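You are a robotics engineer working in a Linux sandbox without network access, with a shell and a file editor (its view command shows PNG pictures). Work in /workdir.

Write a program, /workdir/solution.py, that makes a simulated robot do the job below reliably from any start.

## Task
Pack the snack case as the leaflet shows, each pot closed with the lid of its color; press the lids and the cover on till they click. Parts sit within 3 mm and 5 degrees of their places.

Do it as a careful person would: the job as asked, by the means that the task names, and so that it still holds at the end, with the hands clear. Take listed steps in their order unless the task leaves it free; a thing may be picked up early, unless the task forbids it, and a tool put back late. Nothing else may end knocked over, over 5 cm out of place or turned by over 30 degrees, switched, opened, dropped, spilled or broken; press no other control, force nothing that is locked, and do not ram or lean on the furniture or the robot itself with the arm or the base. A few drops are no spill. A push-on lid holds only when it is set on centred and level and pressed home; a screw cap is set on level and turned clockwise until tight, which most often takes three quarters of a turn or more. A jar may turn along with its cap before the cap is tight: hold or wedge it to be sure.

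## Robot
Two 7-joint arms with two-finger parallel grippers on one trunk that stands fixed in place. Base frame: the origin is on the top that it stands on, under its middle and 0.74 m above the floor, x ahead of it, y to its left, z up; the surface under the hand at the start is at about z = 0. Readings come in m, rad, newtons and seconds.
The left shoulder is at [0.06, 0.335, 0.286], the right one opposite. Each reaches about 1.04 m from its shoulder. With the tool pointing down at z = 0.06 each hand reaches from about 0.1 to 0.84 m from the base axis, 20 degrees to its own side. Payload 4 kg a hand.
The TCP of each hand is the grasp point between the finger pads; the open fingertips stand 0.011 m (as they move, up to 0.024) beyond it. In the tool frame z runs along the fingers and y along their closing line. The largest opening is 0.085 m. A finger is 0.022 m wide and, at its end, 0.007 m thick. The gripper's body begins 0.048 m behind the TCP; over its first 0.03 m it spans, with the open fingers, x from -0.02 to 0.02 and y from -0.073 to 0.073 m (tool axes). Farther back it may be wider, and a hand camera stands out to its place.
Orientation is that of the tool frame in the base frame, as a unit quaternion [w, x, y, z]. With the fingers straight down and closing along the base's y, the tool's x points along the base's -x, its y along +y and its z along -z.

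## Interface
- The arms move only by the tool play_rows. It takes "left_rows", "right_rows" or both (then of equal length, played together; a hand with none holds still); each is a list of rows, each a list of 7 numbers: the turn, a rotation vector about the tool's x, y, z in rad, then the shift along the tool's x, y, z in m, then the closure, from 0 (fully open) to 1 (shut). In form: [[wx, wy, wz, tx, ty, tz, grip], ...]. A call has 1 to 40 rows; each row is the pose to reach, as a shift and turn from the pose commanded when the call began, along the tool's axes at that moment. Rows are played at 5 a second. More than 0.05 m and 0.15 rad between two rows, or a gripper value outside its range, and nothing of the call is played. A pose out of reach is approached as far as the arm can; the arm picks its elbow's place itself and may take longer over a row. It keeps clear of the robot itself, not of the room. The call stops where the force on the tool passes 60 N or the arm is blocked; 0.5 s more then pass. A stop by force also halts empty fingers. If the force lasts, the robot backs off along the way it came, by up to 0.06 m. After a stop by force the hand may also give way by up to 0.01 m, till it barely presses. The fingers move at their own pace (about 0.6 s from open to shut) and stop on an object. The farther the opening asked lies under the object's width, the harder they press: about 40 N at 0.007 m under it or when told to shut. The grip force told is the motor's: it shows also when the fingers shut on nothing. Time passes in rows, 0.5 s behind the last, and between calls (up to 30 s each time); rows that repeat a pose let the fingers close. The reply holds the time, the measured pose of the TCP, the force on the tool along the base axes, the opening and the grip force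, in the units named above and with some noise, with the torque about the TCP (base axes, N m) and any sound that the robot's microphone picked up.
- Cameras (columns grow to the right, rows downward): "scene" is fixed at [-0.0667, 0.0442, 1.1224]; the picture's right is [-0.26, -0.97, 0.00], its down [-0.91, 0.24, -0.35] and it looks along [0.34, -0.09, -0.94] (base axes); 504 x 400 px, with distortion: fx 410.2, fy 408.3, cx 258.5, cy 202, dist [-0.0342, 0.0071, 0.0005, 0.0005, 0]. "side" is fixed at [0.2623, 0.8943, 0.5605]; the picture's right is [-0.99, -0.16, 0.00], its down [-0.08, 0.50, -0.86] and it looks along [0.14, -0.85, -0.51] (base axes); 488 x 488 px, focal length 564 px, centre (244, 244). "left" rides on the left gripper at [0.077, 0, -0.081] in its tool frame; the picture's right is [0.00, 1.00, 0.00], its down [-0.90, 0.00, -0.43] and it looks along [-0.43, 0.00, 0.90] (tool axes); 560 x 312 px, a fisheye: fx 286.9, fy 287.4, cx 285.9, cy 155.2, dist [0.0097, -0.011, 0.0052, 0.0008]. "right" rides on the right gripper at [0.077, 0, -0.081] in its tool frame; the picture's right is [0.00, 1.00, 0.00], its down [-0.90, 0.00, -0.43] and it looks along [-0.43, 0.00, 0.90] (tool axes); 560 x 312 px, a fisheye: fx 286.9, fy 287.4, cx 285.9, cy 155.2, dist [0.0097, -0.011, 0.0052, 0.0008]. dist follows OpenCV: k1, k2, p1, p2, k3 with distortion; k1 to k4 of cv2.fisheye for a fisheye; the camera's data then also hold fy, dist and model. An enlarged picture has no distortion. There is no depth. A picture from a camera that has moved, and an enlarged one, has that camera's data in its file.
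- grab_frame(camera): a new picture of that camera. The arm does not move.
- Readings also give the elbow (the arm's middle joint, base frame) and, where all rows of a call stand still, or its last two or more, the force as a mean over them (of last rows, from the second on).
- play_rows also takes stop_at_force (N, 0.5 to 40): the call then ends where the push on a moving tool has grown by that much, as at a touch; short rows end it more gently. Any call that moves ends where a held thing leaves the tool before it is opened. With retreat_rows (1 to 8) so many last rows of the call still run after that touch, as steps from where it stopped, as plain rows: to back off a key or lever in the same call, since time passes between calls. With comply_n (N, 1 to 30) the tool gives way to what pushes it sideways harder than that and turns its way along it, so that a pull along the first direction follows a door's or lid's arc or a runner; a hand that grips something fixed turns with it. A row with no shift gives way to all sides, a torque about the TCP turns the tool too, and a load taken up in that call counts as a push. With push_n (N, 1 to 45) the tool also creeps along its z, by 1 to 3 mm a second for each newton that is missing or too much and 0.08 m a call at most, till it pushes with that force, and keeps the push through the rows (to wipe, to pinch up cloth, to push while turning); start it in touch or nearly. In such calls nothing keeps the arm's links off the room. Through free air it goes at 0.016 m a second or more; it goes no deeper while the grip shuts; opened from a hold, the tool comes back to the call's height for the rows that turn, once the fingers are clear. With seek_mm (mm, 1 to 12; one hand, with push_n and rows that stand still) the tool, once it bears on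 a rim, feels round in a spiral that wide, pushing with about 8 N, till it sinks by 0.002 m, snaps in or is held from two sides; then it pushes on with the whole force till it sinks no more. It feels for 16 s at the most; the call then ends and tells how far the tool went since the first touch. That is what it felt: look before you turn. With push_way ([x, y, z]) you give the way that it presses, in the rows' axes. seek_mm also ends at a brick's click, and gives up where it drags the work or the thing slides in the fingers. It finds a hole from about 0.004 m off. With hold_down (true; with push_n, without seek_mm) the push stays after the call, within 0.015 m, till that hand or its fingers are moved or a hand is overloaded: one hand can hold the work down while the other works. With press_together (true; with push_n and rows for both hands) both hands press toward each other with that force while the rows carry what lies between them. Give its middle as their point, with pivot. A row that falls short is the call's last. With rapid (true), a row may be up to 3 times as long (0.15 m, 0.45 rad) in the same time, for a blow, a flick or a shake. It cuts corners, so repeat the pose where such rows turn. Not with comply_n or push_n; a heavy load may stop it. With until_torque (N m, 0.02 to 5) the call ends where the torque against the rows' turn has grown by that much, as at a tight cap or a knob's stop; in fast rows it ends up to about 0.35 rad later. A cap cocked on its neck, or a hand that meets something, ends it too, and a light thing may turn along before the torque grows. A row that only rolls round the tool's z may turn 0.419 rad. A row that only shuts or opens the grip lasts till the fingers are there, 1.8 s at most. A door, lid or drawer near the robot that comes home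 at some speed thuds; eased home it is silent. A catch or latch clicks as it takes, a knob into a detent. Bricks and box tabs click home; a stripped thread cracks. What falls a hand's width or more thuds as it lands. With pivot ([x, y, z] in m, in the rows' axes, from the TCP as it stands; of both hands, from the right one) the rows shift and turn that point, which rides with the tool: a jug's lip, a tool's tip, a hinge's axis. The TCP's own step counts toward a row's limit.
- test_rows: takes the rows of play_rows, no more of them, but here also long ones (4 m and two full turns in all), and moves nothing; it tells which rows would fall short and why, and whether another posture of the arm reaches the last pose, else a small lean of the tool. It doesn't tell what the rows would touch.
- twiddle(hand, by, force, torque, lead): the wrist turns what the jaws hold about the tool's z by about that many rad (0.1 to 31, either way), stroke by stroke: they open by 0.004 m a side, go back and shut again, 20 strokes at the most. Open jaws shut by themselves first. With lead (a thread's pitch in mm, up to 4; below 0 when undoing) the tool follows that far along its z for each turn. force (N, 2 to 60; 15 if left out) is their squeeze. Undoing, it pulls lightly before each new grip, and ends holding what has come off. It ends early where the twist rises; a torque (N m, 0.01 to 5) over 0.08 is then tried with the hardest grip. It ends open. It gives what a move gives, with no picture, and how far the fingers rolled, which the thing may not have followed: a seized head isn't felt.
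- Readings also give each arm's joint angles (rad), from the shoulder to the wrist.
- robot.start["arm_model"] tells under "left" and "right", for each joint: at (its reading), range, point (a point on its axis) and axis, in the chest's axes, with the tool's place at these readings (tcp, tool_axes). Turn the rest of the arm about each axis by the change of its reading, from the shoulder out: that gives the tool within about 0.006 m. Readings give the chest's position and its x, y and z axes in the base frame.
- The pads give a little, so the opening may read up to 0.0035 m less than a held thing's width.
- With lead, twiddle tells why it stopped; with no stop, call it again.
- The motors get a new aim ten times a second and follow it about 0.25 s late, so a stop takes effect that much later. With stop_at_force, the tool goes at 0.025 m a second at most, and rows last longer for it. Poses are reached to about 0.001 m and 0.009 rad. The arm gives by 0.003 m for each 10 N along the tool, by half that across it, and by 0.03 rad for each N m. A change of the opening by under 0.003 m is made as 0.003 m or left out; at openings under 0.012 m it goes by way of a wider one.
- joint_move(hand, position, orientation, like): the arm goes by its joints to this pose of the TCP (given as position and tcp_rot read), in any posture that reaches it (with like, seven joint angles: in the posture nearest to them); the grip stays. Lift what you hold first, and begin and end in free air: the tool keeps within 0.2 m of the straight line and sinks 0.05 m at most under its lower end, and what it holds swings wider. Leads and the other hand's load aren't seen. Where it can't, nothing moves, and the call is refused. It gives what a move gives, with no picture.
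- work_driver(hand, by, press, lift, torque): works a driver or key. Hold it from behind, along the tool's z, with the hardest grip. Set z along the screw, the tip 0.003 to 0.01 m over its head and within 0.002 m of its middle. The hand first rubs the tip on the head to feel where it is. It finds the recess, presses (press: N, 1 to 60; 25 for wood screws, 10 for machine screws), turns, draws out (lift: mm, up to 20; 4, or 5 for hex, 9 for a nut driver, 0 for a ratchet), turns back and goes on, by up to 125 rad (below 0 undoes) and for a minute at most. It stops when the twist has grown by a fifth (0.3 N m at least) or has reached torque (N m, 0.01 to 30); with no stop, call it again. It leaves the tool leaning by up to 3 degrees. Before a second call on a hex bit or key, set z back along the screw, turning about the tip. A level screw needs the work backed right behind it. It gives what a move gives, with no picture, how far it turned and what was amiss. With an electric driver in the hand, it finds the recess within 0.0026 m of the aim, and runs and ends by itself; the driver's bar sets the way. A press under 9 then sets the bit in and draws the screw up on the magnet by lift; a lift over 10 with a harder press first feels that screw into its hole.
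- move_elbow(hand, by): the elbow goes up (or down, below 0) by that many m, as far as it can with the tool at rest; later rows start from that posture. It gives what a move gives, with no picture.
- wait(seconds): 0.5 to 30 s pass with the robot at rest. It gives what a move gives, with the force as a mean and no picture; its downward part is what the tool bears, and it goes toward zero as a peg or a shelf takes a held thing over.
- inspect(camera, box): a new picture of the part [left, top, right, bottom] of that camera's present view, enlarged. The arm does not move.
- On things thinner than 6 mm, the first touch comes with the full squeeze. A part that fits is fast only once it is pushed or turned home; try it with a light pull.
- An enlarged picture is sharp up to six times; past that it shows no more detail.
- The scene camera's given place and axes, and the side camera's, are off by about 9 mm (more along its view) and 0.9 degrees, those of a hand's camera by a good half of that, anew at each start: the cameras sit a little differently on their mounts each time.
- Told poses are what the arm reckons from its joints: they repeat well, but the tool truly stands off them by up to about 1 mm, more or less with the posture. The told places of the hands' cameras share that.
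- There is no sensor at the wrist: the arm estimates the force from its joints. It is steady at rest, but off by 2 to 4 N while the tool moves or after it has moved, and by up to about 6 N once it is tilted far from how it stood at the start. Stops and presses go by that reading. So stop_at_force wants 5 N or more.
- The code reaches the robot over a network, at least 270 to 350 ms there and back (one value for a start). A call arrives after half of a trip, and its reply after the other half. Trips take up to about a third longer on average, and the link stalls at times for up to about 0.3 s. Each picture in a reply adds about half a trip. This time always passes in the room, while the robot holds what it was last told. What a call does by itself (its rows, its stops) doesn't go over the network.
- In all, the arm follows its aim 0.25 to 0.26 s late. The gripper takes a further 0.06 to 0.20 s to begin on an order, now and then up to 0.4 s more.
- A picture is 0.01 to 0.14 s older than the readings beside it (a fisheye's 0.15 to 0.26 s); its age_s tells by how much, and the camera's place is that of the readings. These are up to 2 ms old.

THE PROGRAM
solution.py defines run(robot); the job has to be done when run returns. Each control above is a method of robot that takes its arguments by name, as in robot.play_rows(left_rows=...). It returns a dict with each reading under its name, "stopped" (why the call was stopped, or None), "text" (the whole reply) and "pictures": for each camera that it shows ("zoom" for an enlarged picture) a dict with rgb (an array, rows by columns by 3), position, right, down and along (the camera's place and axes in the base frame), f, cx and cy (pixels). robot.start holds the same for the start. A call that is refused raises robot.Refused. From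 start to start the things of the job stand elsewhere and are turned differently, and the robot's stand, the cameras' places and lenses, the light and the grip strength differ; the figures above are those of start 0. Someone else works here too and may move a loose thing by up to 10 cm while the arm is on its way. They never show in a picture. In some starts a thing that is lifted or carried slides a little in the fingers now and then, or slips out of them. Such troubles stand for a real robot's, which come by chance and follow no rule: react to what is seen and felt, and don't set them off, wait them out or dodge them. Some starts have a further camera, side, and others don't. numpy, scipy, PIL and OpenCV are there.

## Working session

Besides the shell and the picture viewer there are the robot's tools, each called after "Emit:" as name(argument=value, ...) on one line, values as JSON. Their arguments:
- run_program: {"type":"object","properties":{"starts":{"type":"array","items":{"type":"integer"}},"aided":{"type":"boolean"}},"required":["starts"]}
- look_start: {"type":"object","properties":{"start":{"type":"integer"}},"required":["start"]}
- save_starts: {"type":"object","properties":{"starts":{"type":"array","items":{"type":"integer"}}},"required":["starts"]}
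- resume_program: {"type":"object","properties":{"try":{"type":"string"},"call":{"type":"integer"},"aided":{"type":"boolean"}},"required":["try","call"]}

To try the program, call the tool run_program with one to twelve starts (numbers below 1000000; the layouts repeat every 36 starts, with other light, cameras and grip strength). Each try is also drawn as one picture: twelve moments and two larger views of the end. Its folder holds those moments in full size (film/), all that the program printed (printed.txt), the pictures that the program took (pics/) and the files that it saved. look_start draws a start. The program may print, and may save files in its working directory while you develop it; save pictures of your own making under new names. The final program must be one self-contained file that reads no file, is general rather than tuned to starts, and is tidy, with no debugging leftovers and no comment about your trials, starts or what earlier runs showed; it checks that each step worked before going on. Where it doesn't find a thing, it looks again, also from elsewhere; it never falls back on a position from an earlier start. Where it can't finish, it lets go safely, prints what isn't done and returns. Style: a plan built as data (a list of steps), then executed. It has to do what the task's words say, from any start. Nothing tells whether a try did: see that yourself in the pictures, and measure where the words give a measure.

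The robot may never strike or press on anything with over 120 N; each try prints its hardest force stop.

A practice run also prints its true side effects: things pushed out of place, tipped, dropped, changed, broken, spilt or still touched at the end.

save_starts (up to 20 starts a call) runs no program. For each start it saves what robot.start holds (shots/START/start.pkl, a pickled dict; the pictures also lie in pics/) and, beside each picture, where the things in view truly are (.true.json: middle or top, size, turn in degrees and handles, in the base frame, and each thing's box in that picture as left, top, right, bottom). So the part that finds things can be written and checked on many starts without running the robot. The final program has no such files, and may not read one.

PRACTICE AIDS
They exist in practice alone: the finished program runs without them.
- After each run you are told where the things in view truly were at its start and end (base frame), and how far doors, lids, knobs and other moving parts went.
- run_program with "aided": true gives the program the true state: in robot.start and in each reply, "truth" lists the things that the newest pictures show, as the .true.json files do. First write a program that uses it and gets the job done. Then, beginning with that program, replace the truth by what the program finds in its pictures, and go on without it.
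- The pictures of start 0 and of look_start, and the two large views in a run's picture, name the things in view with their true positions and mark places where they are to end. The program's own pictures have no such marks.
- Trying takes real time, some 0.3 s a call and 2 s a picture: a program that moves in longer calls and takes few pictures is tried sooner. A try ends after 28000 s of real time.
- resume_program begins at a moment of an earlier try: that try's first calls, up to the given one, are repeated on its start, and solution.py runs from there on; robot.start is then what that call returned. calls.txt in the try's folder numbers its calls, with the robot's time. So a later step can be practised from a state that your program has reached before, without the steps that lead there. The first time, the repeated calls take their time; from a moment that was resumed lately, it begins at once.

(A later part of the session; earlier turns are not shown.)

```bash
cd /workdir && cat src/e_scene.py src/f_job.py
```

```text
# ---------------------------------------------------------------------------------
# Knowing where things are
# ---------------------------------------------------------------------------------

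LOOKOUTS = [(0.36, 0.58), (0.43, 0.35), (0.38, 0.10)]     # of the left hand; the right one's are mirrored
SEARCH_SPOTS = [(x, side * y) for x, y in ((0.4, 0.0), (0.2, 0.15), (0.4, 0.3), (0.15, 0.45), (0.6, 0.4), (0.35, 0.6))
                for side in (1, -1)]
SEEN, FOUND = 0.18, 0.24    # least scores of a thing where it is expected, and of one that turns up
SOLID = prism(radius=2.0, top=0.08)     # stands for all low things that are not found yet


def is_round(thing):
    return thing.kind in SECTIONS


class Scene:
    """The two arms, and where their cameras have seen the things."""

    def __init__(self, robot):
        self.arms = [Arm(robot, hand) for hand in SHOULDERS]
        self.world = {}
        self.missing = {}   # things that are gone, with the places where they were last

    def other(self, arm):
        return self.arms[arm is self.arms[0]]

    def solids(self, *but):
        return np.vstack([solids_of(thing, where) for thing, where in self.world.items() if thing not in but]
                         or [SOLID])

    def obstacles(self, arm):
        """All that an arm has to keep clear of on its way."""
        return np.vstack([self.solids(), ROBOT_SOLIDS, self.other(arm).solids()])

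    def contents(self):
        """The things in and on the case, with their poses in its frame."""
        case = self.world[CASE]
        return {thing: inverse(case) @ where for thing, where in self.world.items()
                if thing.kind in STYLES and outside(CASE, case, where[None, :3, 3])[0] < 0}

    def move_case(self, where):
        self.world.update({thing: where @ place for thing, place in self.contents().items()})
        self.world[CASE] = where

    def park(self, arm):
        """Bring an arm out of the way; the other one goes first if it bars the way."""
        if distance(arm.tool, arm.rest) > 0.02:
            other = self.other(arm)
            if not other.load and not arm.route(arm.rest, self.obstacles(arm)):
                other.travel(other.rest, self.obstacles(other))
            arm.travel(arm.rest, self.obstacles(arm))

    def lose(self, thing):
        self.missing[thing] = self.world[thing] if thing is CASE else self.world.pop(thing)
        raise Setback(f"the {thing.name} is not where it was")

    def aim_camera(self, arm, target, span, leans, heading_cost):
        """Bring a hand's camera to look at a point from `span` away; tells whether it got there."""
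        sight = unit(arm.camera[:3, 2] - 0.1 * arm.camera[:3, 1])
        lens = pose(-arm.camera[:3, 3] - span * sight)
        angles = list(itertools.product(np.arange(24) * math.pi / 12, leans))
        tools = np.array([tool_pose(target, yaw, lean) @ lens for yaw, lean in angles])
        solids = self.obstacles(arm)
        costs = (ease(arm.hand, tools, arm.balls(), solids) + [heading_cost(yaw) for yaw, _ in angles]
                 + 2 * np.linalg.norm(tools[:, :3, 3] - SHOULDERS[arm.hand], axis=1))
        for index in np.argsort(costs)[:min(6, np.isfinite(costs).sum())]:
            path = arm.route(tools[index], solids)
            if path:
                arm.follow(path)
                return True
        return False

    def look_over(self, spot, turn=0.0):
        """A view from above on a place, by the nearer hand that reaches it; or None."""
        for arm in sorted(self.arms, key=lambda arm: np.linalg.norm(arm.tool[:2, 3] - spot[:2])):
            self.park(self.other(arm))
            heading = tool_angles(arm.tool)[0] + turn
            if self.aim_camera(arm, (*spot[:2], 0.02), 0.3, (0.35, 0.0), lambda yaw: abs(wrap(yaw - heading))):
                return arm.look()
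        return None

    def survey(self):
        """Look the table over with both hands, calibrate their cameras and find all things."""
        self.park(self.arms[1])
        views = []
        for arm in self.arms:
            views += self.calibrated(arm, self.sweep(arm))
            self.park(arm)
        self.move_case(fit(CASE, views, self.world[CASE], (0.004, 0.004, 0, 0, 0, 0.02)).where)
        self.find_leaflet(views)
        for thing in [*DIVIDERS, *TRAYS[::-1], COVER, *SMALL_THINGS]:
            if not self.spot(thing, views) and thing.kind != "tray":
                self.search(thing, SEARCH_SPOTS, views)

    def sweep(self, arm):
        """Views of a hand's side of the table."""
        side = np.sign(SHOULDERS[arm.hand][1])
        shots = []
        for x, y in LOOKOUTS:
            arm.travel(tool_pose((x, side * y, 0.27), -side * math.pi / 2), self.obstacles(arm))
            shots.append((arm.picture(), finger_blocks(arm.tool, arm.width)))
        arm.gains = white_balance([picture for picture, _ in shots])
        return [View(picture, arm.mount, arm.gains, blocks) for picture, blocks in shots]

    def calibrated(self, arm, views):
        """The views and four more around the case, with the camera's true seat worked out from them."""
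        if CASE not in self.world:
            if not self.spot(CASE, views, least=0.05):
                self.search(CASE, SEARCH_SPOTS, views, least=0.05)
            self.find_leaflet(views)
        middle = self.world[CASE][:3, 3]
        heading = math.atan2(*(middle - SHOULDERS[arm.hand])[1::-1])
        tools = [tool_pose(middle + 0.14 * UP, heading + (quarter + 0.5) * math.pi / 2) for quarter in range(4)]
        for index in np.argsort(posture(arm.hand, tools)[1])[::-1 if arm.twist > math.pi else 1]:
            path = arm.route(tools[index], self.obstacles(arm))
            if path:
                arm.follow(path)
                views = [*views, arm.look()]
        arm.mount, self.world[CASE] = calibrate(views, self.world[CASE])
        if fit(CASE, views, self.world[CASE], (0.001, 0.001, 0, 0, 0, 0)).score < 2 * FOUND:
            raise Setback(f"the {arm.hand} camera's views of the case do not agree")
        return views

    def find_leaflet(self, views):
        """The leaflet stands behind the case and faces the robot."""
        blocks = blocks_in(self.world, LEAFLET)
        where = upright(self.world[CASE][:3, 3] + (0.28, 0, 0), -math.pi / 2)
        for spread in (0.06, 0.015):
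            where = fit(LEAFLET, views, where, (spread, spread, 0, 0, 0, spread), blocks).where
        self.world[LEAFLET] = where

    def spot(self, thing, views, area=True, least=FOUND):
        """Note a thing's place if the views show it."""
        if thing is TRAYS[1]:
            area = np.linalg.norm(MAP - self.world[LONG_DIVIDER][:3, 3], axis=-1) < 0.14
        moved_along = self.contents() if thing is CASE and CASE in self.world else ()
        others = {other: where for other, where in self.world.items() if other not in moved_along}
        found = [one for one in candidates(thing, views, others, area) if one.score > least and one.points > 30]
        if found and thing is CASE and CASE in self.world:
            self.move_case(found[0].where)
        elif found:
            self.world[thing] = found[0].where
        return bool(found)

    def search(self, thing, spots, views=(), least=FOUND):
        """Look at one spot after the other till two views or more show a thing."""
        for spot in spots:
            view = self.look_over(np.array(spot), turn=math.pi / 2 * bool(views))
            if view:
                views = [*views, view]
                if len(views) > 1 and self.spot(thing, views, least=least):
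                    return
        raise Setback(f"the {thing.name} is nowhere to be seen")

    def find_missing(self):
        for thing, last in list(self.missing.items()):
            spots = sorted(SEARCH_SPOTS, key=lambda spot: np.linalg.norm(spot - last[:2, 3]))
            self.search(thing, [last[:2, 3]] * 3 + spots)
            del self.missing[thing]

    def sight(self, thing, view, reach, blocks=(), turning=1.0):
        """Fit a thing near its known pose."""
        where, turn = self.world[thing], 0 if is_round(thing) else turning * min(0.3, 2 * reach / thing.size[0])
        return refit(thing, view, where, (reach, reach, 0, 0, 0, turn), [*blocks_in(self.world, thing), *blocks])

    def measure(self, thing, view, reach):
        """Renew the pose of a thing that has to be in view."""
        sighting = self.sight(thing, view, reach, turning=0.2 if thing is COVER and reach < 0.01 else 1.0)
        if sighting.score < SEEN:
            self.lose(thing)
        self.world[thing] = sighting.where

    def sight_case(self, view, blocks=(), height_spread=0.0):
        """Where a view shows the case, going also by the dividers in it; or None."""
        riders = [(thing, place) for thing, place in self.contents().items() if thing.kind == "divider"]
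        sighting = refit(CASE, view, self.world[CASE], (0.012, 0.012, height_spread, 0, 0, 0.06),
                         [*blocks_in(self.world), *blocks], riders=riders)
        return sighting.where if sighting.score > FOUND and sighting.points > 50 else None

    def measure_case(self, view, blocks=(), needed=True):
        where = self.sight_case(view, blocks)
        if where is not None:
            self.move_case(where)
        elif needed:
            self.lose(CASE)


# ---------------------------------------------------------------------------------
# Packing
# ---------------------------------------------------------------------------------

TRIES = 8           # of one step
CLOSE = 0.002       # a thing is left this near to its seat
SLACK = 0.0006      # more than that, once it has been set right twice
PUSHES = (15, 25, 35, 45, 45)
SAG = 0.15          # an arm that presses down gives outward by this share of what it gives upward


def stray(thing, where, seat):
    """How far a thing's ends lie from where its seat has them: level, and in height."""
    ends = np.outer((-1, 1), (0 if is_round(thing) else thing.size[0] / 2, 0, 0))
    misses = min((apply(where, ends) - apply(seat, way) for way in (ends, ends[::-1])), key=np.linalg.norm)
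    return np.linalg.norm(misses[:, :2], axis=1).max(), np.abs(misses[:, 2]).max()


def has_slid(thing, view, before, now):
    """Whether a held thing has surely moved; along its ray a camera judges less well."""
    middle = middle_of(thing, before)
    slide, ray = middle_of(thing, now) - middle, unit(middle - view.eye)
    return (np.linalg.norm(np.cross(slide, ray)) > 0.0012 or abs(slide @ ray) > 0.0045
            or tilt_of(inverse(before) @ now) > 0.07)


class Packer(Scene):
    """Carries out the steps of the plan."""

    def __init__(self, robot):
        super().__init__(robot)
        self.closed = set()     # the lids and the cover that have clicked
        self.turn = np.eye(4)   # of the chosen seat from the step's own
        self.slack = 0.0
        self.failed = []        # tool poses at which a grasp has missed

    def holder(self):
        return next((arm for arm in self.arms if arm.load), None)

    def seat(self, step):
        return self.world[step.support] @ upright(step.seat, step.turn)

    def in_effect(self, step):
        """A closed pot is known and handled by its lid."""
        lid = LIDS.get(step.thing.colour)
        if step.thing.kind == "pot" and lid in self.closed:
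            return Step(lid, CASE, (*step.seat[:2], FLOOR + LID_SEAT))
        return step

    def sits(self, step):
        if step.thing not in self.world or step.support not in self.world:
            return False
        level, height = stray(step.thing, self.world[step.thing], self.seat(step))
        return level < CLOSE + (0.001 if step.clicks else self.slack) and height < 0.005

    def is_done(self, step):
        return step.thing in self.closed if step.clicks else self.sits(self.in_effect(step))

    def carry_out(self, step):
        """Work at a step till it is seen to be done, whatever state it is in."""
        for attempt in range(TRIES):
            self.slack = SLACK * min(attempt / 2, 1)
            try:
                self.find_missing()
                self.advance(self.in_effect(step))
            except Setback as setback:
                print(f"{step.thing.name}: {setback}")
                self.regroup()
            if self.is_done(step):
                return
        raise Setback(f"the {step.thing.name} would not go into its place")

    def advance(self, step):
        if not self.holder() and not self.sits(step):
            self.take(step)
        if self.holder():
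            self.put(self.holder(), step)
        if step.clicks and step.thing not in self.closed and self.sits(step):
            self.press(step)

    def regroup(self):
        """After a setback: note what has left the fingers, and raise the hands."""
        for arm in self.arms:
            if arm.load and not arm.holds():
                self.missing[arm.load] = arm.held
                arm.load = None
            if arm.tool[2, 3] < 0.11:
                arm.glide(shifted(arm.tool, UP * (0.12 - arm.tool[2, 3])))

    # Taking

    def approach(self, step):
        """Choose a grasp, and bring its hand over the thing."""
        thing, where = step.thing, self.world[step.thing]
        beneath = [other for other in (step.support, POTS.get(thing.colour)) if other and other.kind == "pot"]
        seats, solids = equal_seats(thing, self.seat(step)), self.solids(thing, *beneath)
        for gap in STYLES[thing.kind].gaps:
            untried = (grasp for grasp in grasps(thing, where, seats, solids, gap)
                       if not any(same_pose(where @ inverse(grasp.grip), tool, 0.005, 0.3) for tool in self.failed))
            for grasp in itertools.islice(untried, 30):
                arm = next(arm for arm in self.arms if arm.hand == grasp.hand)
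                self.park(self.other(arm))
                arm.opening = grip_width(thing) + 2 * gap
                tool = where @ inverse(grasp.grip)
                path = arm.route(shifted(tool, UP * HOVER), self.obstacles(arm), then=[tool])
                if path:
                    arm.follow(path)
                    self.turn = inverse(self.seat(step)) @ grasp.seat
                    return arm, grasp.grip
        raise Setback("no hand can take it")

    def take(self, step):
        thing, style = step.thing, STYLES[step.thing.kind]
        planned = self.world[thing]
        arm, grip = self.approach(step)
        self.measure(thing, arm.look(), 0.004 if thing.kind == "divider" else 0.012)
        if stray(thing, self.world[thing], planned)[0] > 0.007:
            raise Setback("it has shifted")
        tool = self.world[thing] @ inverse(grip)
        opening = arm.opening
        if arm.play(paced([arm.tool, shifted(tool, UP * HOVER * 0.8), tool], 0.01, 0.1), stop_at_force=8):
            self.measure(thing, arm.look(), 0.004)
            off = (inverse(arm.tool) @ self.world[thing] - grip)[:3, 3]
            if np.linalg.norm(off) < 0.003:
                arm.set_opening(max(0, grip_width(thing) - (BRITTLE_SQUEEZE if thing is CRACKERS else style.squeeze)))
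                arm.load, arm.grip = thing, shifted(grip, off * (1, 0, 1))
        if not (arm.load and arm.holds()):
            self.failed.append(tool)
            arm.load = None
            arm.set_opening(opening)
            arm.glide(shifted(tool, UP * HOVER))
            self.lose(thing)
        del self.world[thing]
        self.move(arm, shifted(arm.tool, UP * (style.carry - arm.held[2, 3])))

    # Putting

    def move(self, arm, goal, step=0.02, **options):
        """Go straight with a load; tells whether the tool got there."""
        arrived = arm.glide(goal, step, **options)
        if not arm.holds():
            raise Setback("it has slipped out")
        return arrived

    def over_seat(self, arm, step, height):
        """The tool pose that holds the load so high over its seat."""
        return shifted(self.seat(step) @ self.turn, UP * height) @ inverse(arm.grip)

    def post_watcher(self, arm, step):
        """Set the other hand's camera to see the load from the side."""
        watcher, seat = self.other(arm), self.seat(step)
        watcher.opening = FULL_OPENING
        for span in (0.32, 0.38):
            if self.aim_camera(watcher, (*seat[:2, 3], 0.065), span, (-0.2, -0.4),
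                               lambda yaw: 3 * abs(math.cos(yaw - yaw_of(seat)))):
                return watcher
        raise Setback("the other hand cannot look at it")

    def measure_load(self, arm, step, watcher):
        """Renew the grip and the seat from what the cameras show."""
        thing, held, view = arm.load, arm.held, arm.look()
        high = held[2, 3] > STYLES[thing.kind].carry - 0.01
        if high or watcher:
            self.measure_case(view, blocks_of(thing, held), needed=high)
        if high and step.support is not CASE:
            support = self.sight(step.support, view, 0.008, blocks_of(thing, held))
            if support.score > FOUND and support.points > 40:
                self.world[step.support] = support.where
        blocks, axes = blocks_in(self.world), arm.tool[:3, :3]
        if watcher:
            own = fit(thing, [view], held, (0, 0.001, 0, 0, 0, 0.006), blocks, axes)
            held = self.watch(arm, watcher, own.where if own.score > SEEN else held)
        else:
            own = refit(thing, view, held, (0.014, 0.002, 0.009, 0, 0.25, 0), blocks, axes)
            held = own.where if own.score > SEEN and has_slid(thing, view, held, own.where) else held
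        arm.grip = inverse(arm.tool) @ held

    def watch(self, arm, watcher, held):
        """Where the watcher sees the load, going by the case in the same view."""
        view = watcher.look(zoom=True)
        blocks = [*finger_blocks(arm.tool, arm.width), *body_blocks(arm.tool)]
        case = self.sight_case(view, [*blocks, *blocks_of(arm.load, held)], height_spread=0.001)
        if case is None:
            self.lose(CASE)
        view.camera = self.world[CASE] @ inverse(case) @ view.camera
        blocks += blocks_in(self.world)
        sighting = refit(arm.load, view, held, (0.014, 0, 0.014, 0, 0.28, 0), blocks, arm.tool[:3, :3])
        if sighting.score < SEEN:
            raise Setback("it does not show in the fingers")
        return sighting.where

    def put(self, arm, step):
        thing, style = step.thing, STYLES[step.thing.kind]
        arm.travel(self.over_seat(arm, step, style.carry - self.seat(step)[2, 3]), self.obstacles(arm))
        watcher = self.post_watcher(arm, step) if style.watched else None
        self.measure_load(arm, step, watcher)
        clicks = arm.clicks
        for _ in range(4):
            self.line_up(arm, step, watcher)
            depth = 0.003 if thing.kind == "divider" else 0.0 if step.clicks else 0.0015
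            self.move(arm, self.over_seat(arm, step, -depth), 0.003, stop_at_force=6)
            if arm.clicks > clicks or self.has_settled(arm, step):
                break
            self.move(arm, shifted(arm.tool, UP * max(0.004, self.seat(step)[2, 3] + style.clear - arm.held[2, 3])))
            self.measure_load(arm, step, watcher)
            if thing.kind == "divider" and abs(arm.held[2, 0]) > 0.015:    # the end that was caught is pushed up
                self.turn = self.turn @ pose((-math.copysign(0.0007, arm.held[2, 0]), 0, 0))
        else:
            raise Setback("it does not settle in its seat")
        height = self.seat(step)[2, 3] + LOOSE * step.clicks
        self.world[thing], arm.load = upright((*arm.held[:2, 3], height), yaw_of(arm.held)), None
        arm.set_opening(grip_width(thing) + 2 * style.gaps[1])
        arm.glide(shifted(arm.tool, UP * HOVER))
        if step.clicks and arm.clicks > clicks:
            self.note_click(step)
        self.check(arm, step)

    def line_up(self, arm, step, watcher):
        """Bring the load to just over its seat."""
        style = STYLES[step.thing.kind]
        for _ in range(3):
            height = max(arm.held[2, 3] - self.seat(step)[2, 3], style.clear)
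            goal = self.over_seat(arm, step, style.clear)
            path = paced([arm.tool, self.over_seat(arm, step, height), goal], 0.005, 0.05)
            if not arm.play(path + [goal], stop_at_force=6):
                raise Setback("something is in its way")
            arm.settle(goal)
            if not (style.watched or step.clicks):
                return
            self.measure_load(arm, step, watcher)
            level, height = stray(step.thing, arm.held, self.seat(step) @ self.turn)
            if level < 0.0008 and abs(height - style.clear) < 0.0025:
                return

    def has_settled(self, arm, step):
        """Whether the load has come down all the way, and on its seat."""
        above = arm.held[2, 3] - self.seat(step)[2, 3] - LOOSE * step.clicks
        if STYLES[step.thing.kind].watched or above > 0.009:
            return above < 0.003
        level = upright((0, 0, 0), tool_angles(arm.tool)[0])[:3, :3]
        sighting = refit(step.thing, arm.look(), shifted(arm.held, -UP * above), (0.014, 0.002, 0, 0, 0, 0),
                         blocks_in(self.world), level)
        if sighting.score < 0.8 * SEEN and sighting.points > 30:
            return False
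        arm.grip = inverse(arm.tool) @ sighting.where
        if stray(step.thing, arm.held, self.seat(step))[0] > 0.0025:
            return False
        if not step.clicks:
            arm.settle(self.over_seat(arm, step, 0.0003))
        return True

    def check(self, arm, step):
        """See where a thing has come to rest."""
        thing, view = step.thing, arm.look()
        self.measure_case(view)
        if thing.kind == "divider":
            sighting = fit(thing, [view], self.seat(step), (0, 0.004, 0, 0, 0, 0.02), blocks_in(self.world, thing),
                           self.seat(step)[:3, :3])
            if sighting.score < SEEN or stray(thing, sighting.where, self.seat(step))[0] > 0.003:
                self.lose(thing)
            self.world[thing] = self.seat(step)
        else:
            self.measure(thing, view, 0.008 if thing is COVER else 0.015)

    # Pressing

    def press(self, step):
        """Press a lid or the cover home with the shut fingers."""
        thing = step.thing
        arm = min(self.arms, key=lambda arm: distance(arm.tool, self.world[thing]))
        top = self.seat(step)[:3, 3] + UP * (thing.size[2] + tip_reach(0))
        top[:2] = self.world[thing][:2, 3]
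        yaw, lean = tool_angles(arm.tool)
        tools = [tool_pose(top, yaw, way) for way in (0, lean / 2, lean)]
        tool = next((tool for tool in tools if posture(arm.hand, [tool])[0][0] > 0.003), tools[-1])
        arm.opening = 0.0
        arm.travel(shifted(tool, UP * 0.02), self.obstacles(arm))
        arm.glide(shifted(tool, UP * 0.002), 0.004, stop_at_force=6)
        clicks = arm.clicks
        way = unit(SAG * unit((SHOULDERS[arm.hand] - top) * (1, 1, 0)) - UP)
        for force in PUSHES:
            arm.play([arm.aim] * 5, push_n=force, push_way=(way @ arm.tool[:3, :3]).tolist())
            if arm.clicks > clicks:
                break
        arm.glide(shifted(arm.aim, UP * 0.04))
        arm.opening = 0.06
        arm.glide(shifted(tool, UP * (HOVER - 0.02)))
        if arm.clicks > clicks:
            self.note_click(step)
        self.check(arm, step)
        if arm.clicks == clicks:
            self.take(step)

    def note_click(self, step):
        self.closed.add(step.thing)
        self.world[step.thing] = upright((*self.world[step.thing][:2, 3], self.seat(step)[2, 3]),
                                         yaw_of(self.world[step.thing]))
        if step.support is not CASE:
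            del self.world[step.support]

    # Beginning and end

    def review(self, steps):
        """Look at the packed case once more, and do again what is out of place."""
        view = self.look_over(self.world[CASE][:3, 3])
        if view:
            self.measure_case(view)
            for thing in self.contents().keys() & SMALL_THINGS:
                sighting = self.sight(thing, view, 0.006)
                if sighting.score < SEEN and sighting.points > 40:
                    self.missing[thing] = self.world.pop(thing)
                elif stray(thing, sighting.where, self.world[thing])[0] > 0.002:
                    self.world[thing] = sighting.where
        for step in steps:
            self.slack = SLACK
            if not self.is_done(step):
                self.carry_out(step)

    def clear_hands(self):
        """Set down what is still held, and bring both hands away."""
        arm = self.holder()
        if arm:
            arm.glide(shifted(arm.tool, -UP * arm.held[2, 3]), 0.004, stop_at_force=6)
            thing, arm.load = arm.load, None
            arm.set_opening(grip_width(thing) + 2 * STYLES[thing.kind].gaps[1])
        self.regroup()
        for arm in self.arms:
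            with contextlib.suppress(Setback):
                self.park(arm)


def run(robot):
    packer = Packer(robot)
    done = 0
    try:
        packer.survey()
        for step in PLAN:
            if step.thing is COVER:
                packer.review(PLAN[:done])
            packer.carry_out(step)
            done += 1
    except (Setback, robot.Refused) as trouble:
        print(f"Stopped: {trouble}.")
    packer.clear_hands()
    for step in PLAN[done:]:
        print(f"Not done: the {step.thing.name} is not in its place.")
```

```bash
cd /workdir && ls dev runs | head -100; cat dev/tw.py dev/hook.py dev/show.sh dev/ed.py dev/rp.py dev/fin.py dev/t_plan.py
```

```text
dev:
aid1.py
aid2.py
build.sh
cal.pkl
col.py
data.py
dump.py
e1.py
e2.py
e3.py
e4.py
e5.py
ed.py
fin.py
grip.py
hook.py
k1.py
l1.py
lay.py
leaf.py
m2.py
mk.sh
mk2.sh
mlib.py
mont.py
q1.py
q2.py
r1.py
r2.py
r3.py
rp.py
s1.py
s2.py
s3.py
s4.py
s5.py
s6.py
show.sh
sq.py
t_plan.py
truth.py
tw.py
v2.py
v3.py
v4.py
v5.py
v6.py
v7.py
v8.py
v9.py
view
vt.py

runs:
003_start0
004_start0
005_start0
006_start0
007_start0
008_start0
009_start0
010_start1
010_start3
010_start4
010_start5
010_start6
010_start7
011_start1
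011_start4
012_start1
013_start1
013_start10
013_start11
013_start3
013_start4
013_start5
013_start6
013_start7
013_start8
013_start9
014_start0
015_start0
015_start3
015_start4
015_start9
016_start1
016_start12
016_start13
016_start3
016_start4
016_start6
016_start7
016_start9
017_start1
017_start3
017_start4
017_start6
018_start3
019_start1
TRAY=TRAYS[0]
TRUE_NAMES={'snack case':CASE,'leaflet':LEAFLET,'snack case cover':COVER,'long divider':LONG_DIVIDER,'raisin box':RAISINS,'mini cracker pack':CRACKERS,'oat bite pack':OAT_BITE}
for _c in POTS: TRUE_NAMES[f'{_c} dip pot']=POTS[_c]; TRUE_NAMES[f'{_c} dip pot lid']=LIDS[_c]
def true_pose(o,th): return upright([*o['centre'][:2],o['centre'][2]-th.size[2]/2],math.radians(o['yaw']))
def true_world(T):
    W={}
    for o in T:
        th=TRUE_NAMES.get(o['name'])
        if o['name']=='white tray':
            th=TRAYS[o['size'][1]>0.3]; W[th]=upright([*o['centre'][:2],0],math.radians(o['yaw'])); continue
        if th: W[th]=true_pose(o,th)
    sh=sorted([o for o in T if o['name']=='short divider'],key=lambda o:-o['centre'][0])
    for th,o in zip(SHORT_DIVIDERS,sh): W[th]=true_pose(o,th)
    return W


# ======== development hooks ========
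import json,time,sys,pickle,traceback
_real_run=run
class _Rec:
    def __init__(s,robot): s.r=robot; s.start=robot.start; s.Refused=robot.Refused; s.log=[('start',{},s.strip(robot.start))]; s.T=robot.start.get('truth',[]); s.t=0; s.n=0
    def strip(s,r):
        r=dict(r); r['pictures']={k:{a:b for a,b in p.items() if a!='rgb'} for k,p in r.get('pictures',{}).items()}; return r
    def __getattr__(s,name):
        def call(**k):
            s.n+=1
            try: r=getattr(s.r,name)(**k)
            except s.Refused as e: s.log.append((name,k,str(e))); print('   refused',name,str(e)[:150]); raise
            s.log.append((name,k,s.strip(r))); s.t=r.get('t',s.t)
            if name in('grab_frame','inspect'): s.T=r.get('truth',[])
            ex=[l[:110] for l in r['text'].split('\n') if l.startswith(('stopped','heard')) or 'out of reach' in l]
            if 'push_n' in k: h='left' if 'left_rows' in k else 'right'; ex.append(f"push {k['push_n']} {r[h+'_wrist_force']} {np.round(1000*np.array(r[h+'_position']),1)}")
            if ex and name!='test_rows': print(f'   [{s.n}]',' | '.join(ex).replace('the force on the tool changed by as much as was asked','touch')[:100])
            return r
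        return call
def _true(th,near):
    c=[o for o in REC.T if TRUE_NAMES.get(o['name']) is th or (o['name']=='short divider' and th in SHORT_DIVIDERS)]
    if not c: return None
    o=min(c,key=lambda o:distance(true_pose(o,th),near)); return true_pose(o,th),o
def _cmp(th,w,rel=None):
    t=_true(th,w)
    if t is None: return 'unseen'
    T=t[0]; c=_true(CASE,w)
    if rel is not None and c: T=rel@inverse(c[0])@T
    d=1000*(middle_of(th,w)-middle_of(th,T)); y=0 if is_round(th) else math.degrees(wrap(yaw_of(w)-yaw_of(T),math.pi))
    return f"{'!!' if np.linalg.norm(d)>2.6 else ''}e({d[0]:.1f},{d[1]:.1f},{d[2]:.1f},{y:.1f}) tilt {math.degrees(tilt_of(w)):.0f}/{t[1]['tilt']}"
_fit=fit; SC=[]
def fit(*a,**k):
    s=_fit(*a,**k); SC.append(f'{a[0].kind[:2]}{100*s.score:.0f}/{s.points}')
    if FITHOOK: FITHOOK(s,*a,**k)
    return s
FITHOOK=None
def _wrap(cls,name,after,before=None):
    f=getattr(cls,name)
    def g(self,*a,**k):
        if before: print(f'[{REC.n}] {REC.t:.0f}s',before(self,*a,**k))
        if after: SC.clear()
        r=f(self,*a,**k)
        if after: print(f'  [{REC.n}] {name}',after(self,r,*a,**k),' '.join(SC[-7:]))
        return r
    setattr(cls,name,g)
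_wrap(Packer,'carry_out',None,lambda s,st:'== '+st.thing.name)
_wrap(Packer,'press',lambda s,r,st:'')
_wrap(Packer,'regroup',None,lambda s:'!! regroup '+' '.join(SC[-5:]))
_wrap(Packer,'review',None,lambda s,st:'== review')
_wrap(Scene,'spot',lambda s,r,th,*a,**k:(SC.sort(key=lambda x:-int(x[2:].split('/')[0])),SC.__delitem__(slice(2,None)),f"{th.name} {r and np.round(s.world[th][:3,3],3)}")[2])
_wrap(Scene,'aim_camera',lambda s,r,arm,*a,**k:f"{r} {arm.hand} {np.round(arm.tool[:3,3],2)} {np.round(tool_angles(arm.tool),2)}")
_wrap(Packer,'approach',lambda s,r,st:f"{r[0].hand} {np.round(tool_angles(r[0].tool),2)} {np.round(1000*inverse(r[1])[:3,3])}")
_wrap(Scene,'measure',lambda s,r,th,*a:_cmp(th,s.world[th]))
_wrap(Packer,'measure_load',lambda s,r,arm,st,*a,**k:"%.1f %.1f "%tuple(1000*np.array(stray(st.thing,arm.held,s.seat(st))))+_cmp(arm.load,arm.held,s.world[CASE]))
_wrap(Packer,'has_settled',lambda s,r,arm,st:("ok " if r else "!! no ")+"%.1f %.1f "%tuple(1000*np.array(stray(st.thing,arm.held,s.seat(st))))+('' if STYLES[st.thing.kind].watched else _cmp(arm.load,arm.held,s.world[CASE])))
_wrap(Packer,'check',lambda s,r,arm,st:("stray %.1f %.1f "%tuple(1000*np.array(stray(st.thing,s.world[st.thing],s.seat(st)))) if st.support in s.world else '')+_cmp(st.thing,s.world[st.thing],s.world[CASE]))
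def run(robot):
    global REC
    REC=_Rec(robot); t=time.time(); old=sys.stdout; np.set_printoptions(suppress=True)
    live=type(robot).__name__!='Replay'
    if live: sys.stdout=open('out.txt','w')
    try: _real_run(REC)
    except Exception: print('!! ERROR',traceback.format_exc())
    if live:
        sys.stdout.close(); sys.stdout=old; pickle.dump(REC.log,open('rec.pkl','wb'))
        print(''.join(l for l in open('out.txt') if l.startswith(('Stopped','!! ERR'))),'real',round(time.time()-t))
#!/bin/bash
# show.sh run pattern nlines
grep -v ' spot ' /workdir/runs/$1/out.txt | sed 's/measure_load/ML/; s/stopped in row.*touch.*/touch/; s/ tilt 0\/0//; s/-0\.0\b/0/g; s/\b0\.0\b/0/g' | grep -m1 -A$3 -- "$2" | cut -c1-125
def sub(path, old, new):
    path='/workdir/'+path
    s=open(path).read(); assert s.count(old)==1,(path,old,s.count(old)); open(path,'w').write(s.replace(old,new))
def between(path, a, b, new):
    path='/workdir/'+path
    s=open(path).read(); assert s.count(a)==1,(a,s.count(a)); i=s.index(a); j=s.index(b,i+1) if b else len(s); open(path,'w').write(s[:i]+new+s[j:])
"""Replay a recorded try: replay(run, until, hook, live=False)"""
import sys,glob,os,pickle,json,io,contextlib,types,cv2,numpy as np
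sys.path.insert(0,'/workdir/dev'); from mont import mont
np.set_printoptions(suppress=True,precision=1,linewidth=200)
class Stop(BaseException): pass
class Replay:
    class Refused(Exception): pass
    def __init__(s,run,until):
        s.d=glob.glob(f'/workdir/runs/{run}')[0]; s.L=pickle.load(open(s.d+'/rec.pkl','rb')); s.i=0; s.until=until; s.start=s.L[0][2]
        s.files=sorted([f for f in glob.glob(s.d+'/pics/*.png') if not os.path.basename(f).startswith('000')],key=lambda f:int(os.path.basename(f).split('_')[0])); s.k=0
    def __getattr__(s,name):
        def call(**k):
            s.i+=1
            if s.i>s.until or s.i>=len(s.L): raise Stop
            n,_,r=s.L[s.i]
            if n!=name: print('DIVERGED at',s.i,n,name,file=sys.stderr); raise Stop
            if isinstance(r,str): raise s.Refused(r)
            if r.get('pictures'):
                r=dict(r,pictures={c:dict(p,rgb=cv2.imread(s.files[s.k])[...,::-1].copy()) for c,p in r['pictures'].items()}); s.k+=1
            return r
        return call
def module(path):
    m=types.ModuleType('sol'); sys.modules['sol']=m; exec(compile(open(path).read(),path,'exec'),m.__dict__); return m
def current():
    m=types.ModuleType('cur'); sys.modules['cur']=m
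    exec(''.join(open(f).read() for f in sorted(glob.glob('/workdir/src/*.py')))+open('/workdir/dev/tw.py').read(),m.__dict__); return m
def fits(run,until=10**9):
    """All fits of a try, with plain data: cached."""
    d=glob.glob(f'/workdir/runs/{run}')[0]; c=d+'/fits.pkl'
    if os.path.exists(c): return pickle.load(open(c,'rb'))
    R=Replay(run,until); m=module(R.d+'/solution.py'); F=[]
    init=m.View.__init__
    def vinit(self,picture,mount,gains,blocks): init(self,picture,mount,gains,blocks); self.src=dict(file=R.files[[i for i,f in enumerate(KEYS) if f is picture['rgb']][0]],pic={k:v for k,v in picture.items() if k!='rgb'},gains=gains,blocks=blocks)
    KEYS=[]; pic=m.Arm.picture
    def apic(self,*a,**k): p=pic(self,*a,**k); KEYS.append(p['rgb']); return p
    m.View.__init__=vinit; m.Arm.picture=apic
    def hook(s,thing,views,guess,spread,blocks=(),axes=np.eye(3),riders=()):
        F.append(dict(n=R.i,by='/'.join(sys._getframe(j).f_code.co_name for j in range(2,7)),thing=thing.name,views=[dict(v.src,camera=v.camera.copy()) for v in views],guess=guess,spread=spread,blocks=list(blocks),axes=axes,riders=[(t.name,p) for t,p in riders],where=s.where,score=s.score,points=s.points,truth=m.REC.T))
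    m.FITHOOK=hook
    try:
        with contextlib.redirect_stdout(io.StringIO()): m.run(R)
    except Stop: pass
    pickle.dump(F,open(c,'wb')); return F
M=current(); BYNAME={t.name:t for t in [M.CASE,M.LEAFLET,M.COVER,*M.TRAYS,*M.DIVIDERS,*M.SMALL_THINGS]}
def view(v):
    V=M.View(dict(v['pic'],rgb=cv2.imread(v['file'])[...,::-1]),np.eye(4),v['gains'],v['blocks']); V.camera=v['camera']; return V
def refit(f,**k):
    a=dict(guess=f['guess'],spread=f['spread'],blocks=f['blocks'],axes=f['axes'],riders=[(BYNAME[n],p) for n,p in f['riders']]); a.update(k)
    return M.fit(BYNAME[f['thing']],[view(v) for v in f['views']],**a)
def draw(fs,sc=2,crop=None,wheres=None):
    V=view(fs[0]['views'][0]); im=cv2.resize((V.rgb[...,::-1]*255).astype(np.uint8),None,fx=sc,fy=sc,interpolation=cv2.INTER_CUBIC)
    for j,f in enumerate(fs):
        V=view(f['views'][0]); w0=wheres[j] if wheres else f['where']
        for th,w in [(BYNAME[f['thing']],w0)]+[(BYNAME[n],w0@p) for n,p in f['riders']]:
            P,t,o,c,_=M.outline(th,w,V.eye); seen=V.sees(P,f['blocks'])
            for uv,s,k in zip((V.project(P)+0.5)*sc-0.5,seen,c):
                if np.abs(uv).max()<3000 and s: cv2.circle(im,(int(uv[0]*16),int(uv[1]*16)),12,(0,255,0) if k else (255,0,255),-1,cv2.LINE_AA,4)
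    if crop: im=im[crop[1]*sc:crop[3]*sc,crop[0]*sc:crop[2]*sc].copy()
    cv2.putText(im,f"{fs[0]['n']} "+' '.join(f"{f['score']:.2f}" for f in fs),(4,14),0,0.5,(0,0,255),1); return im
def true(f,th=None):
    th=th or BYNAME[f['thing']]; c=[o for o in f['truth'] if M.TRUE_NAMES.get(o['name']) is th or (o['name']=='short divider' and th in M.SHORT_DIVIDERS)]
    return min((M.true_pose(o,th) for o in c),key=lambda p:M.distance(p,f['where'])) if c else None
"""fin.py RUNS: true end errors in the case frame, averaged over all pictures after the last change."""
from rp import *
def final(d):
    L=pickle.load(open(d+'/rec.pkl','rb')); last={}
    for n,k,r in L:
        if isinstance(r,dict):
            T=r.get('truth') or []; c=[o for o in T if o['name']=='snack case']
            if c:
                C=M.true_pose(c[0],M.CASE)
                for o in T:
                    th=M.TRUE_NAMES.get(o['name'])
                    if th and th.kind in('pot','lid','pack','cover'): last[th]=(M.inverse(C)@M.true_pose(o,th),o['tilt'])
    return last
if __name__=='__main__':
    E=[]
    for d in sorted(sum((glob.glob('/workdir/runs/'+a) for a in sys.argv[1:]),[])):
        last=final(d); out=''
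        for st in M.PLAN[3:]:
            if st.thing not in last: out+=' ?'; continue
            w,tilt=last[st.thing]; seat=np.array(st.seat)+([s.seat for s in M.PLAN if s.thing is st.support] or [np.zeros(3)])[0]
            e=1000*(w[:3,3]-seat); y=0 if M.is_round(st.thing) else abs(np.degrees(M.wrap(M.yaw_of(w),np.pi)))
            if st.thing.kind=='lid': out+=' L' if abs(e[2])<1.1 and np.hypot(*e[:2])<5 else ' --'
            elif np.linalg.norm(e)<6 and tilt<4: out+=f" {np.hypot(*e[:2]):.1f}"+(f"/{y:.0f}" if y>2 else '')+('^' if e[2]>1.1 else ''); E.append(e[:2])
            else: out+=' --'
        print(os.path.basename(d),out)
    print('mean',np.mean(E,0),'sd',np.std(E,0).round(2).tolist())
import sys,time; sys.path.insert(0,'/workdir/dev')
exec(''.join(open(f'/workdir/{f}').read() for f in('src/a_base.py','src/c_arm.py','src/d_grasp.py','dev/tw.py')))
from truth import truth
for s in range(36):
    W=true_world(truth(s)); out=[]; t=time.time()
    if LEAFLET not in W: W[LEAFLET]=upright([0.635,W[CASE][1,3],0],-np.pi/2)
    for st in PLAN:
        th=st.thing; seat=W[st.support]@upright(st.seat,st.turn)
        sol=np.vstack([solids_of(k,v) for k,v in W.items() if k is not th and (k is not st.support or k is CASE)])
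        G=grasps(th,W[th],equal_seats(th,seat),sol,STYLES[th.kind].gaps[0]) or grasps(th,W[th],equal_seats(th,seat),sol,STYLES[th.kind].gaps[1])
        if G:
            g=G[0]; tool=W[th]@inverse(g.grip); out.append(f"{g.hand[0]}{tool_angles(tool)[1]:+.1f}/{1000*(inverse(g.grip)[2,3]-tip_reach(grip_width(th))):2.0f}"+(f"@{1000*abs(inverse(g.grip)[0,3]):2.0f}" if th.kind=='divider' else ''))
        else: out.append('  NONE   ')
        W[th]=seat
    print(f'{s:2d}',' '.join(o.replace('+0.0','    ').replace('-0.0','    ') for o in out),f'{time.time()-t:.0f}s')
```

```bash
cd /workdir && ls runs | tail -20; dev/show.sh 021_start6 '== red lid' 60; echo; dev/show.sh 021_start1 '== first short' 70
```

```text
016_start9
017_start1
017_start3
017_start4
017_start6
018_start3
019_start1
019_start3
019_start4
019_start6
020_start1
020_start3
020_start4
020_start6
021_start1
021_start3
021_start5
021_start6
021_start7
021_start8
[267] 492s == red lid
   [272] right hand out of reach, approached as far as the arm can: row 32 (row 32: the arm would meet the ro
red lid: the right arm was held up on its way
[272] 509s !! regroup 
  [275] approach right [-0.78  0.35] [-3.  3. 25.] 
  [276] measure e(-0.5,0.2,-0.5,0) li39/96 li39/96
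   [277] right hand out of reach, approached as far as the arm can: row 1 (row 1: the arm would meet the robo
   [279] right hand out of reach, approached as far as the arm can: row 1 (row 1: the arm would meet the robo
red lid: the red lid is not where it was
[279] 517s !! regroup li39/96 li39/96
   [280] right hand out of reach, approached as far as the arm can: row 1 (row 1: the arm would meet the robo
  [281] aim_camera False right [0.14 0.42 0.1 ] [-0.78  0.35] 
red lid: the right arm has no clear way
[285] 521s !! regroup 
   [286] right hand out of reach, approached as far as the arm can: row 1 (row 1: the arm would meet the robo
  [287] aim_camera False right [0.14 0.42 0.1 ] [-0.78  0.35] 
red lid: the right arm has no clear way
[291] 526s !! regroup 
   [292] right hand out of reach, approached as far as the arm can: row 1 (row 1: the arm would meet the robo
  [293] aim_camera False right [0.14 0.42 0.1 ] [-0.78  0.35] 
red lid: the right arm has no clear way
[297] 531s !! regroup 
   [298] right hand out of reach, approached as far as the arm can: row 1 (row 1: the arm would meet the robo
  [299] aim_camera False right [0.14 0.42 0.1 ] [-0.78  0.35] 
red lid: the right arm has no clear way
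[303] 535s !! regroup 
   [304] right hand out of reach, approached as far as the arm can: row 1 (row 1: the arm would meet the robo
  [305] aim_camera False right [0.14 0.42 0.1 ] [-0.78  0.35] 
red lid: the right arm has no clear way
[309] 540s !! regroup 
   [310] right hand out of reach, approached as far as the arm can: row 1 (row 1: the arm would meet the robo
  [311] aim_camera False right [0.14 0.42 0.1 ] [-0.78  0.35] 
red lid: the right arm has no clear way
[315] 545s !! regroup 
   [316] right hand out of reach, approached as far as the arm can: row 1 (row 1: the arm would meet the robo
Stopped: the red lid would not go into its place.
[316] 546s !! regroup 
   [317] right hand out of reach, approached as far as the arm can: row 1 (row 1: the arm would meet the robo
Not done: the red lid is not in its place.
Not done: the oat bite pack is not in its place.
Not done: the cracker pack is not in its place.
Not done: the raisin box is not in its place.
Not done: the cover is not in its place.

[74] 147s == first short divider
  [79] approach left [1.58 0.17] [-24.   0.  44.] 
  [80] measure e(-0.2,0.6,0,-0.3) di86/70 di86/70
  [82] measure e(-0.4,0.6,0,-0.2) di79/54 di79/54
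   [84] stopped in row 5 (left hand): the held thing left the tool; the commanded pose is now the measured o
first short divider: it has slipped out
[84] 167s !! regroup di79/54 di79/54
  [86] aim_camera True left [ 0.26 -0.36  0.22] [1.57 0.35] 
  [89] aim_camera True left [ 0.23 -0.37  0.22] [2.35 0.35] 
  [92] aim_camera True left [ 0.23 -0.37  0.22] [2.36 0.35] 
  [93] aim_camera False left [ 0.23 -0.37  0.22] [2.36 0.35] 
  [96] aim_camera False right [ 0.25 -0.68  0.25] [ 1.58 -0.01] 
  [98] aim_camera True right [ 0.43 -0.3   0.22] [-3.14 -0.  ] 
  [104] approach left [1.57 0.35] [-28.   0.  45.] 
  [105] measure !!e(0.2,-14.5,0,-0.1) di47/70 di47/70
  [107] measure !!e(-0.3,-14.5,0,0) di77/56 di77/56
  [113] aim_camera True right [ 0.39 -0.17  0.25] [ 1.83 -0.4 ] 
  [115] ML 15.3 91.2 e(0.3,-0.3,0.5,0) tilt 1/0 ca76/189 ca76/189 di93/36 ca72/141 ca73/141 di43/115 di62/111
  [118] ML 0.8 55.9 e(-1.2,0.5,0.8,0) tilt 0/1 ca75/179 ca75/179 di95/37 ca70/156 ca73/156 di79/104 di79/104
   [119] touch
  [119] has_settled !! no 0.6 19.3  
  [122] ML 0.9 55.1 e(-0.1,-0.4,0,-0.1) ca73/179 ca73/179 di97/37 ca67/156 ca70/156 di80/104 di80/104
  [128] ML 0.5 55.9 e(-0.2,-0.8,0.9,-0.1) ca71/172 ca71/172 di97/37 ca66/156 ca69/156 di78/105 di78/105
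   [129] touch
  [129] has_settled !! no 0.5 19.1  
  [132] ML 0.6 55.0 e(-1.0,-0.6,-0.1,0) ca73/178 ca73/178 di97/37 ca68/157 ca71/156 di80/104 di80/104
  [138] ML 0.3 56.6 e(-0.5,-1.2,0.3,0) ca73/178 ca73/178 di97/37 ca68/157 ca70/156 di77/106 di77/106
   [139] touch
  [139] has_settled !! no 0.4 19.1  
  [142] ML 0.2 56.1 e(-0.7,0.2,0.8,0) ca73/179 ca73/179 di97/37 ca67/157 ca70/156 di79/104 di79/104
  [148] ML 0.5 56.9 e(-0.6,0.4,0.9,0) ca73/179 ca73/179 di97/37 ca63/157 ca69/156 di77/104 di77/104
   [149] touch
  [149] has_settled !! no 0.6 18.9  
  [152] ML 0.5 55.7 e(-0.7,0.5,0.7,0) ca73/179 ca73/179 di97/37 ca62/156 ca68/156 di77/104 di77/104
first short divider: it does not settle in its seat
[152] 266s !! regroup di97/37 ca62/156 ca68/156 di77/104 di77/104
  [157] aim_camera True right [ 0.39 -0.17  0.25] [ 1.83 -0.4 ] 
  [159] ML 0.7 89.7 e(-0.1,0.5,0.7,0.1) ca74/183 ca74/183 di97/37 ca67/139 ca67/139 di74/111 di74/111
  [165] ML 0.6 56.2 e(-0.5,0.4,0.2,0) ca72/178 ca72/178 di96/37 ca62/153 ca69/156 di75/105 di77/104
   [166] touch
  [166] has_settled !! no 0.7 19.0  
  [169] ML 0.6 55.6 e(-0.6,-0.4,0.6,0.1) tilt 0/1 ca73/178 ca73/178 di96/37 ca66/156 ca69/156 di79/104 di79/104
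  [175] ML 0.4 57.0 e(-0.7,0.3,0.6,0) tilt 0/1 ca73/178 ca73/178 di97/37 ca66/156 ca69/156 di79/104 di79/104
   [176] touch
  [176] has_settled !! no 0.5 18.6  
  [179] ML 0.3 56.4 e(-1.0,-0.1,1.0,0.1) tilt 0/1 ca70/178 ca70/178 di97/37 ca66/156 ca68/156 di79/104 di79/104
  [185] ML 0.3 56.3 e(-0.5,0.2,0.7,0.1) ca71/178 ca71/178 di97/37 ca63/154 ca68/156 di77/106 di77/106
   [186] touch
  [186] has_settled !! no 0.1 18.7  
  [189] ML 0.7 56.1 e(-0.2,0.2,0.7,0) ca76/179 ca76/179 di96/37 ca67/157 ca73/156 di78/104 di78/104
  [195] ML 0.7 57.0 e(-0.2,-0.4,0.8,0) tilt 0/1 ca74/172 ca74/172 di97/37 ca67/156 ca72/156 di79/104 di79/104
   [196] touch
  [196] has_settled !! no 0.8 18.7  
  [199] ML 0.5 56.1 e(-0.6,-0.7,-0.1,0) ca75/178 ca75/178 di97/37 ca67/156 ca72/156 di79/104 di80/104
first short divider: it does not settle in its seat
[199] 322s !! regroup di97/37 ca67/156 ca72/156 di79/104 di80/104
  [204] aim_camera True right [ 0.39 -0.17  0.25] [ 1.83 -0.4 ] 
  [206] ML 0.7 89.7 e(0.1,-0.3,0.5,-0.1) ca75/183 ca75/183 di96/37 ca71/140 ca72/139 di74/111 di74/111
  [211] ML 0.7 55.6 e(-0.3,0,0.5,0.1) ca76/178 ca76/178 di97/37 ca67/155 ca72/156 di78/104 di78/104
   [212] touch
  [212] has_settled !! no 0.5 18.4  
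  [215] ML 0.7 56.0 e(-0.6,-0.6,0.9,0) ca74/178 ca74/178 di96/37 ca66/153 ca71/156 di78/104 di78/104
  [221] ML 0.2 56.6 e(-0.7,-0.1,0.5,0.1) ca74/178 ca73/178 di97/37 ca66/154 ca71/156 di78/103 di78/103
   [222] touch
  [222] has_settled !! no 0.7 18.7  
  [225] ML 1.0 55.9 e(0,0.6,0.7,0.1) ca75/179 ca75/179 di96/37 ca68/158 ca71/158 di80/104 di80/104
  [231] ML 0.5 56.5 e(-0.9,0.2,0.4,0) ca74/178 ca74/178 di97/37 ca66/157 ca71/156 di78/104 di78/104
   [232] touch
  [232] has_settled !! no 0.7 18.5  
  [235] ML 0.3 57.7 e(-0.5,-0.1,1.5,-0.1) ca72/178 ca72/178 di97/37 ca65/156 ca65/156 di73/104 di73/104
  [241] ML 1.3 54.2 e(-0.1,-0.1,0.2,-0.1) ca73/179 ca73/179 di93/37 ca65/156 ca70/156 di76/105 di76/105
```

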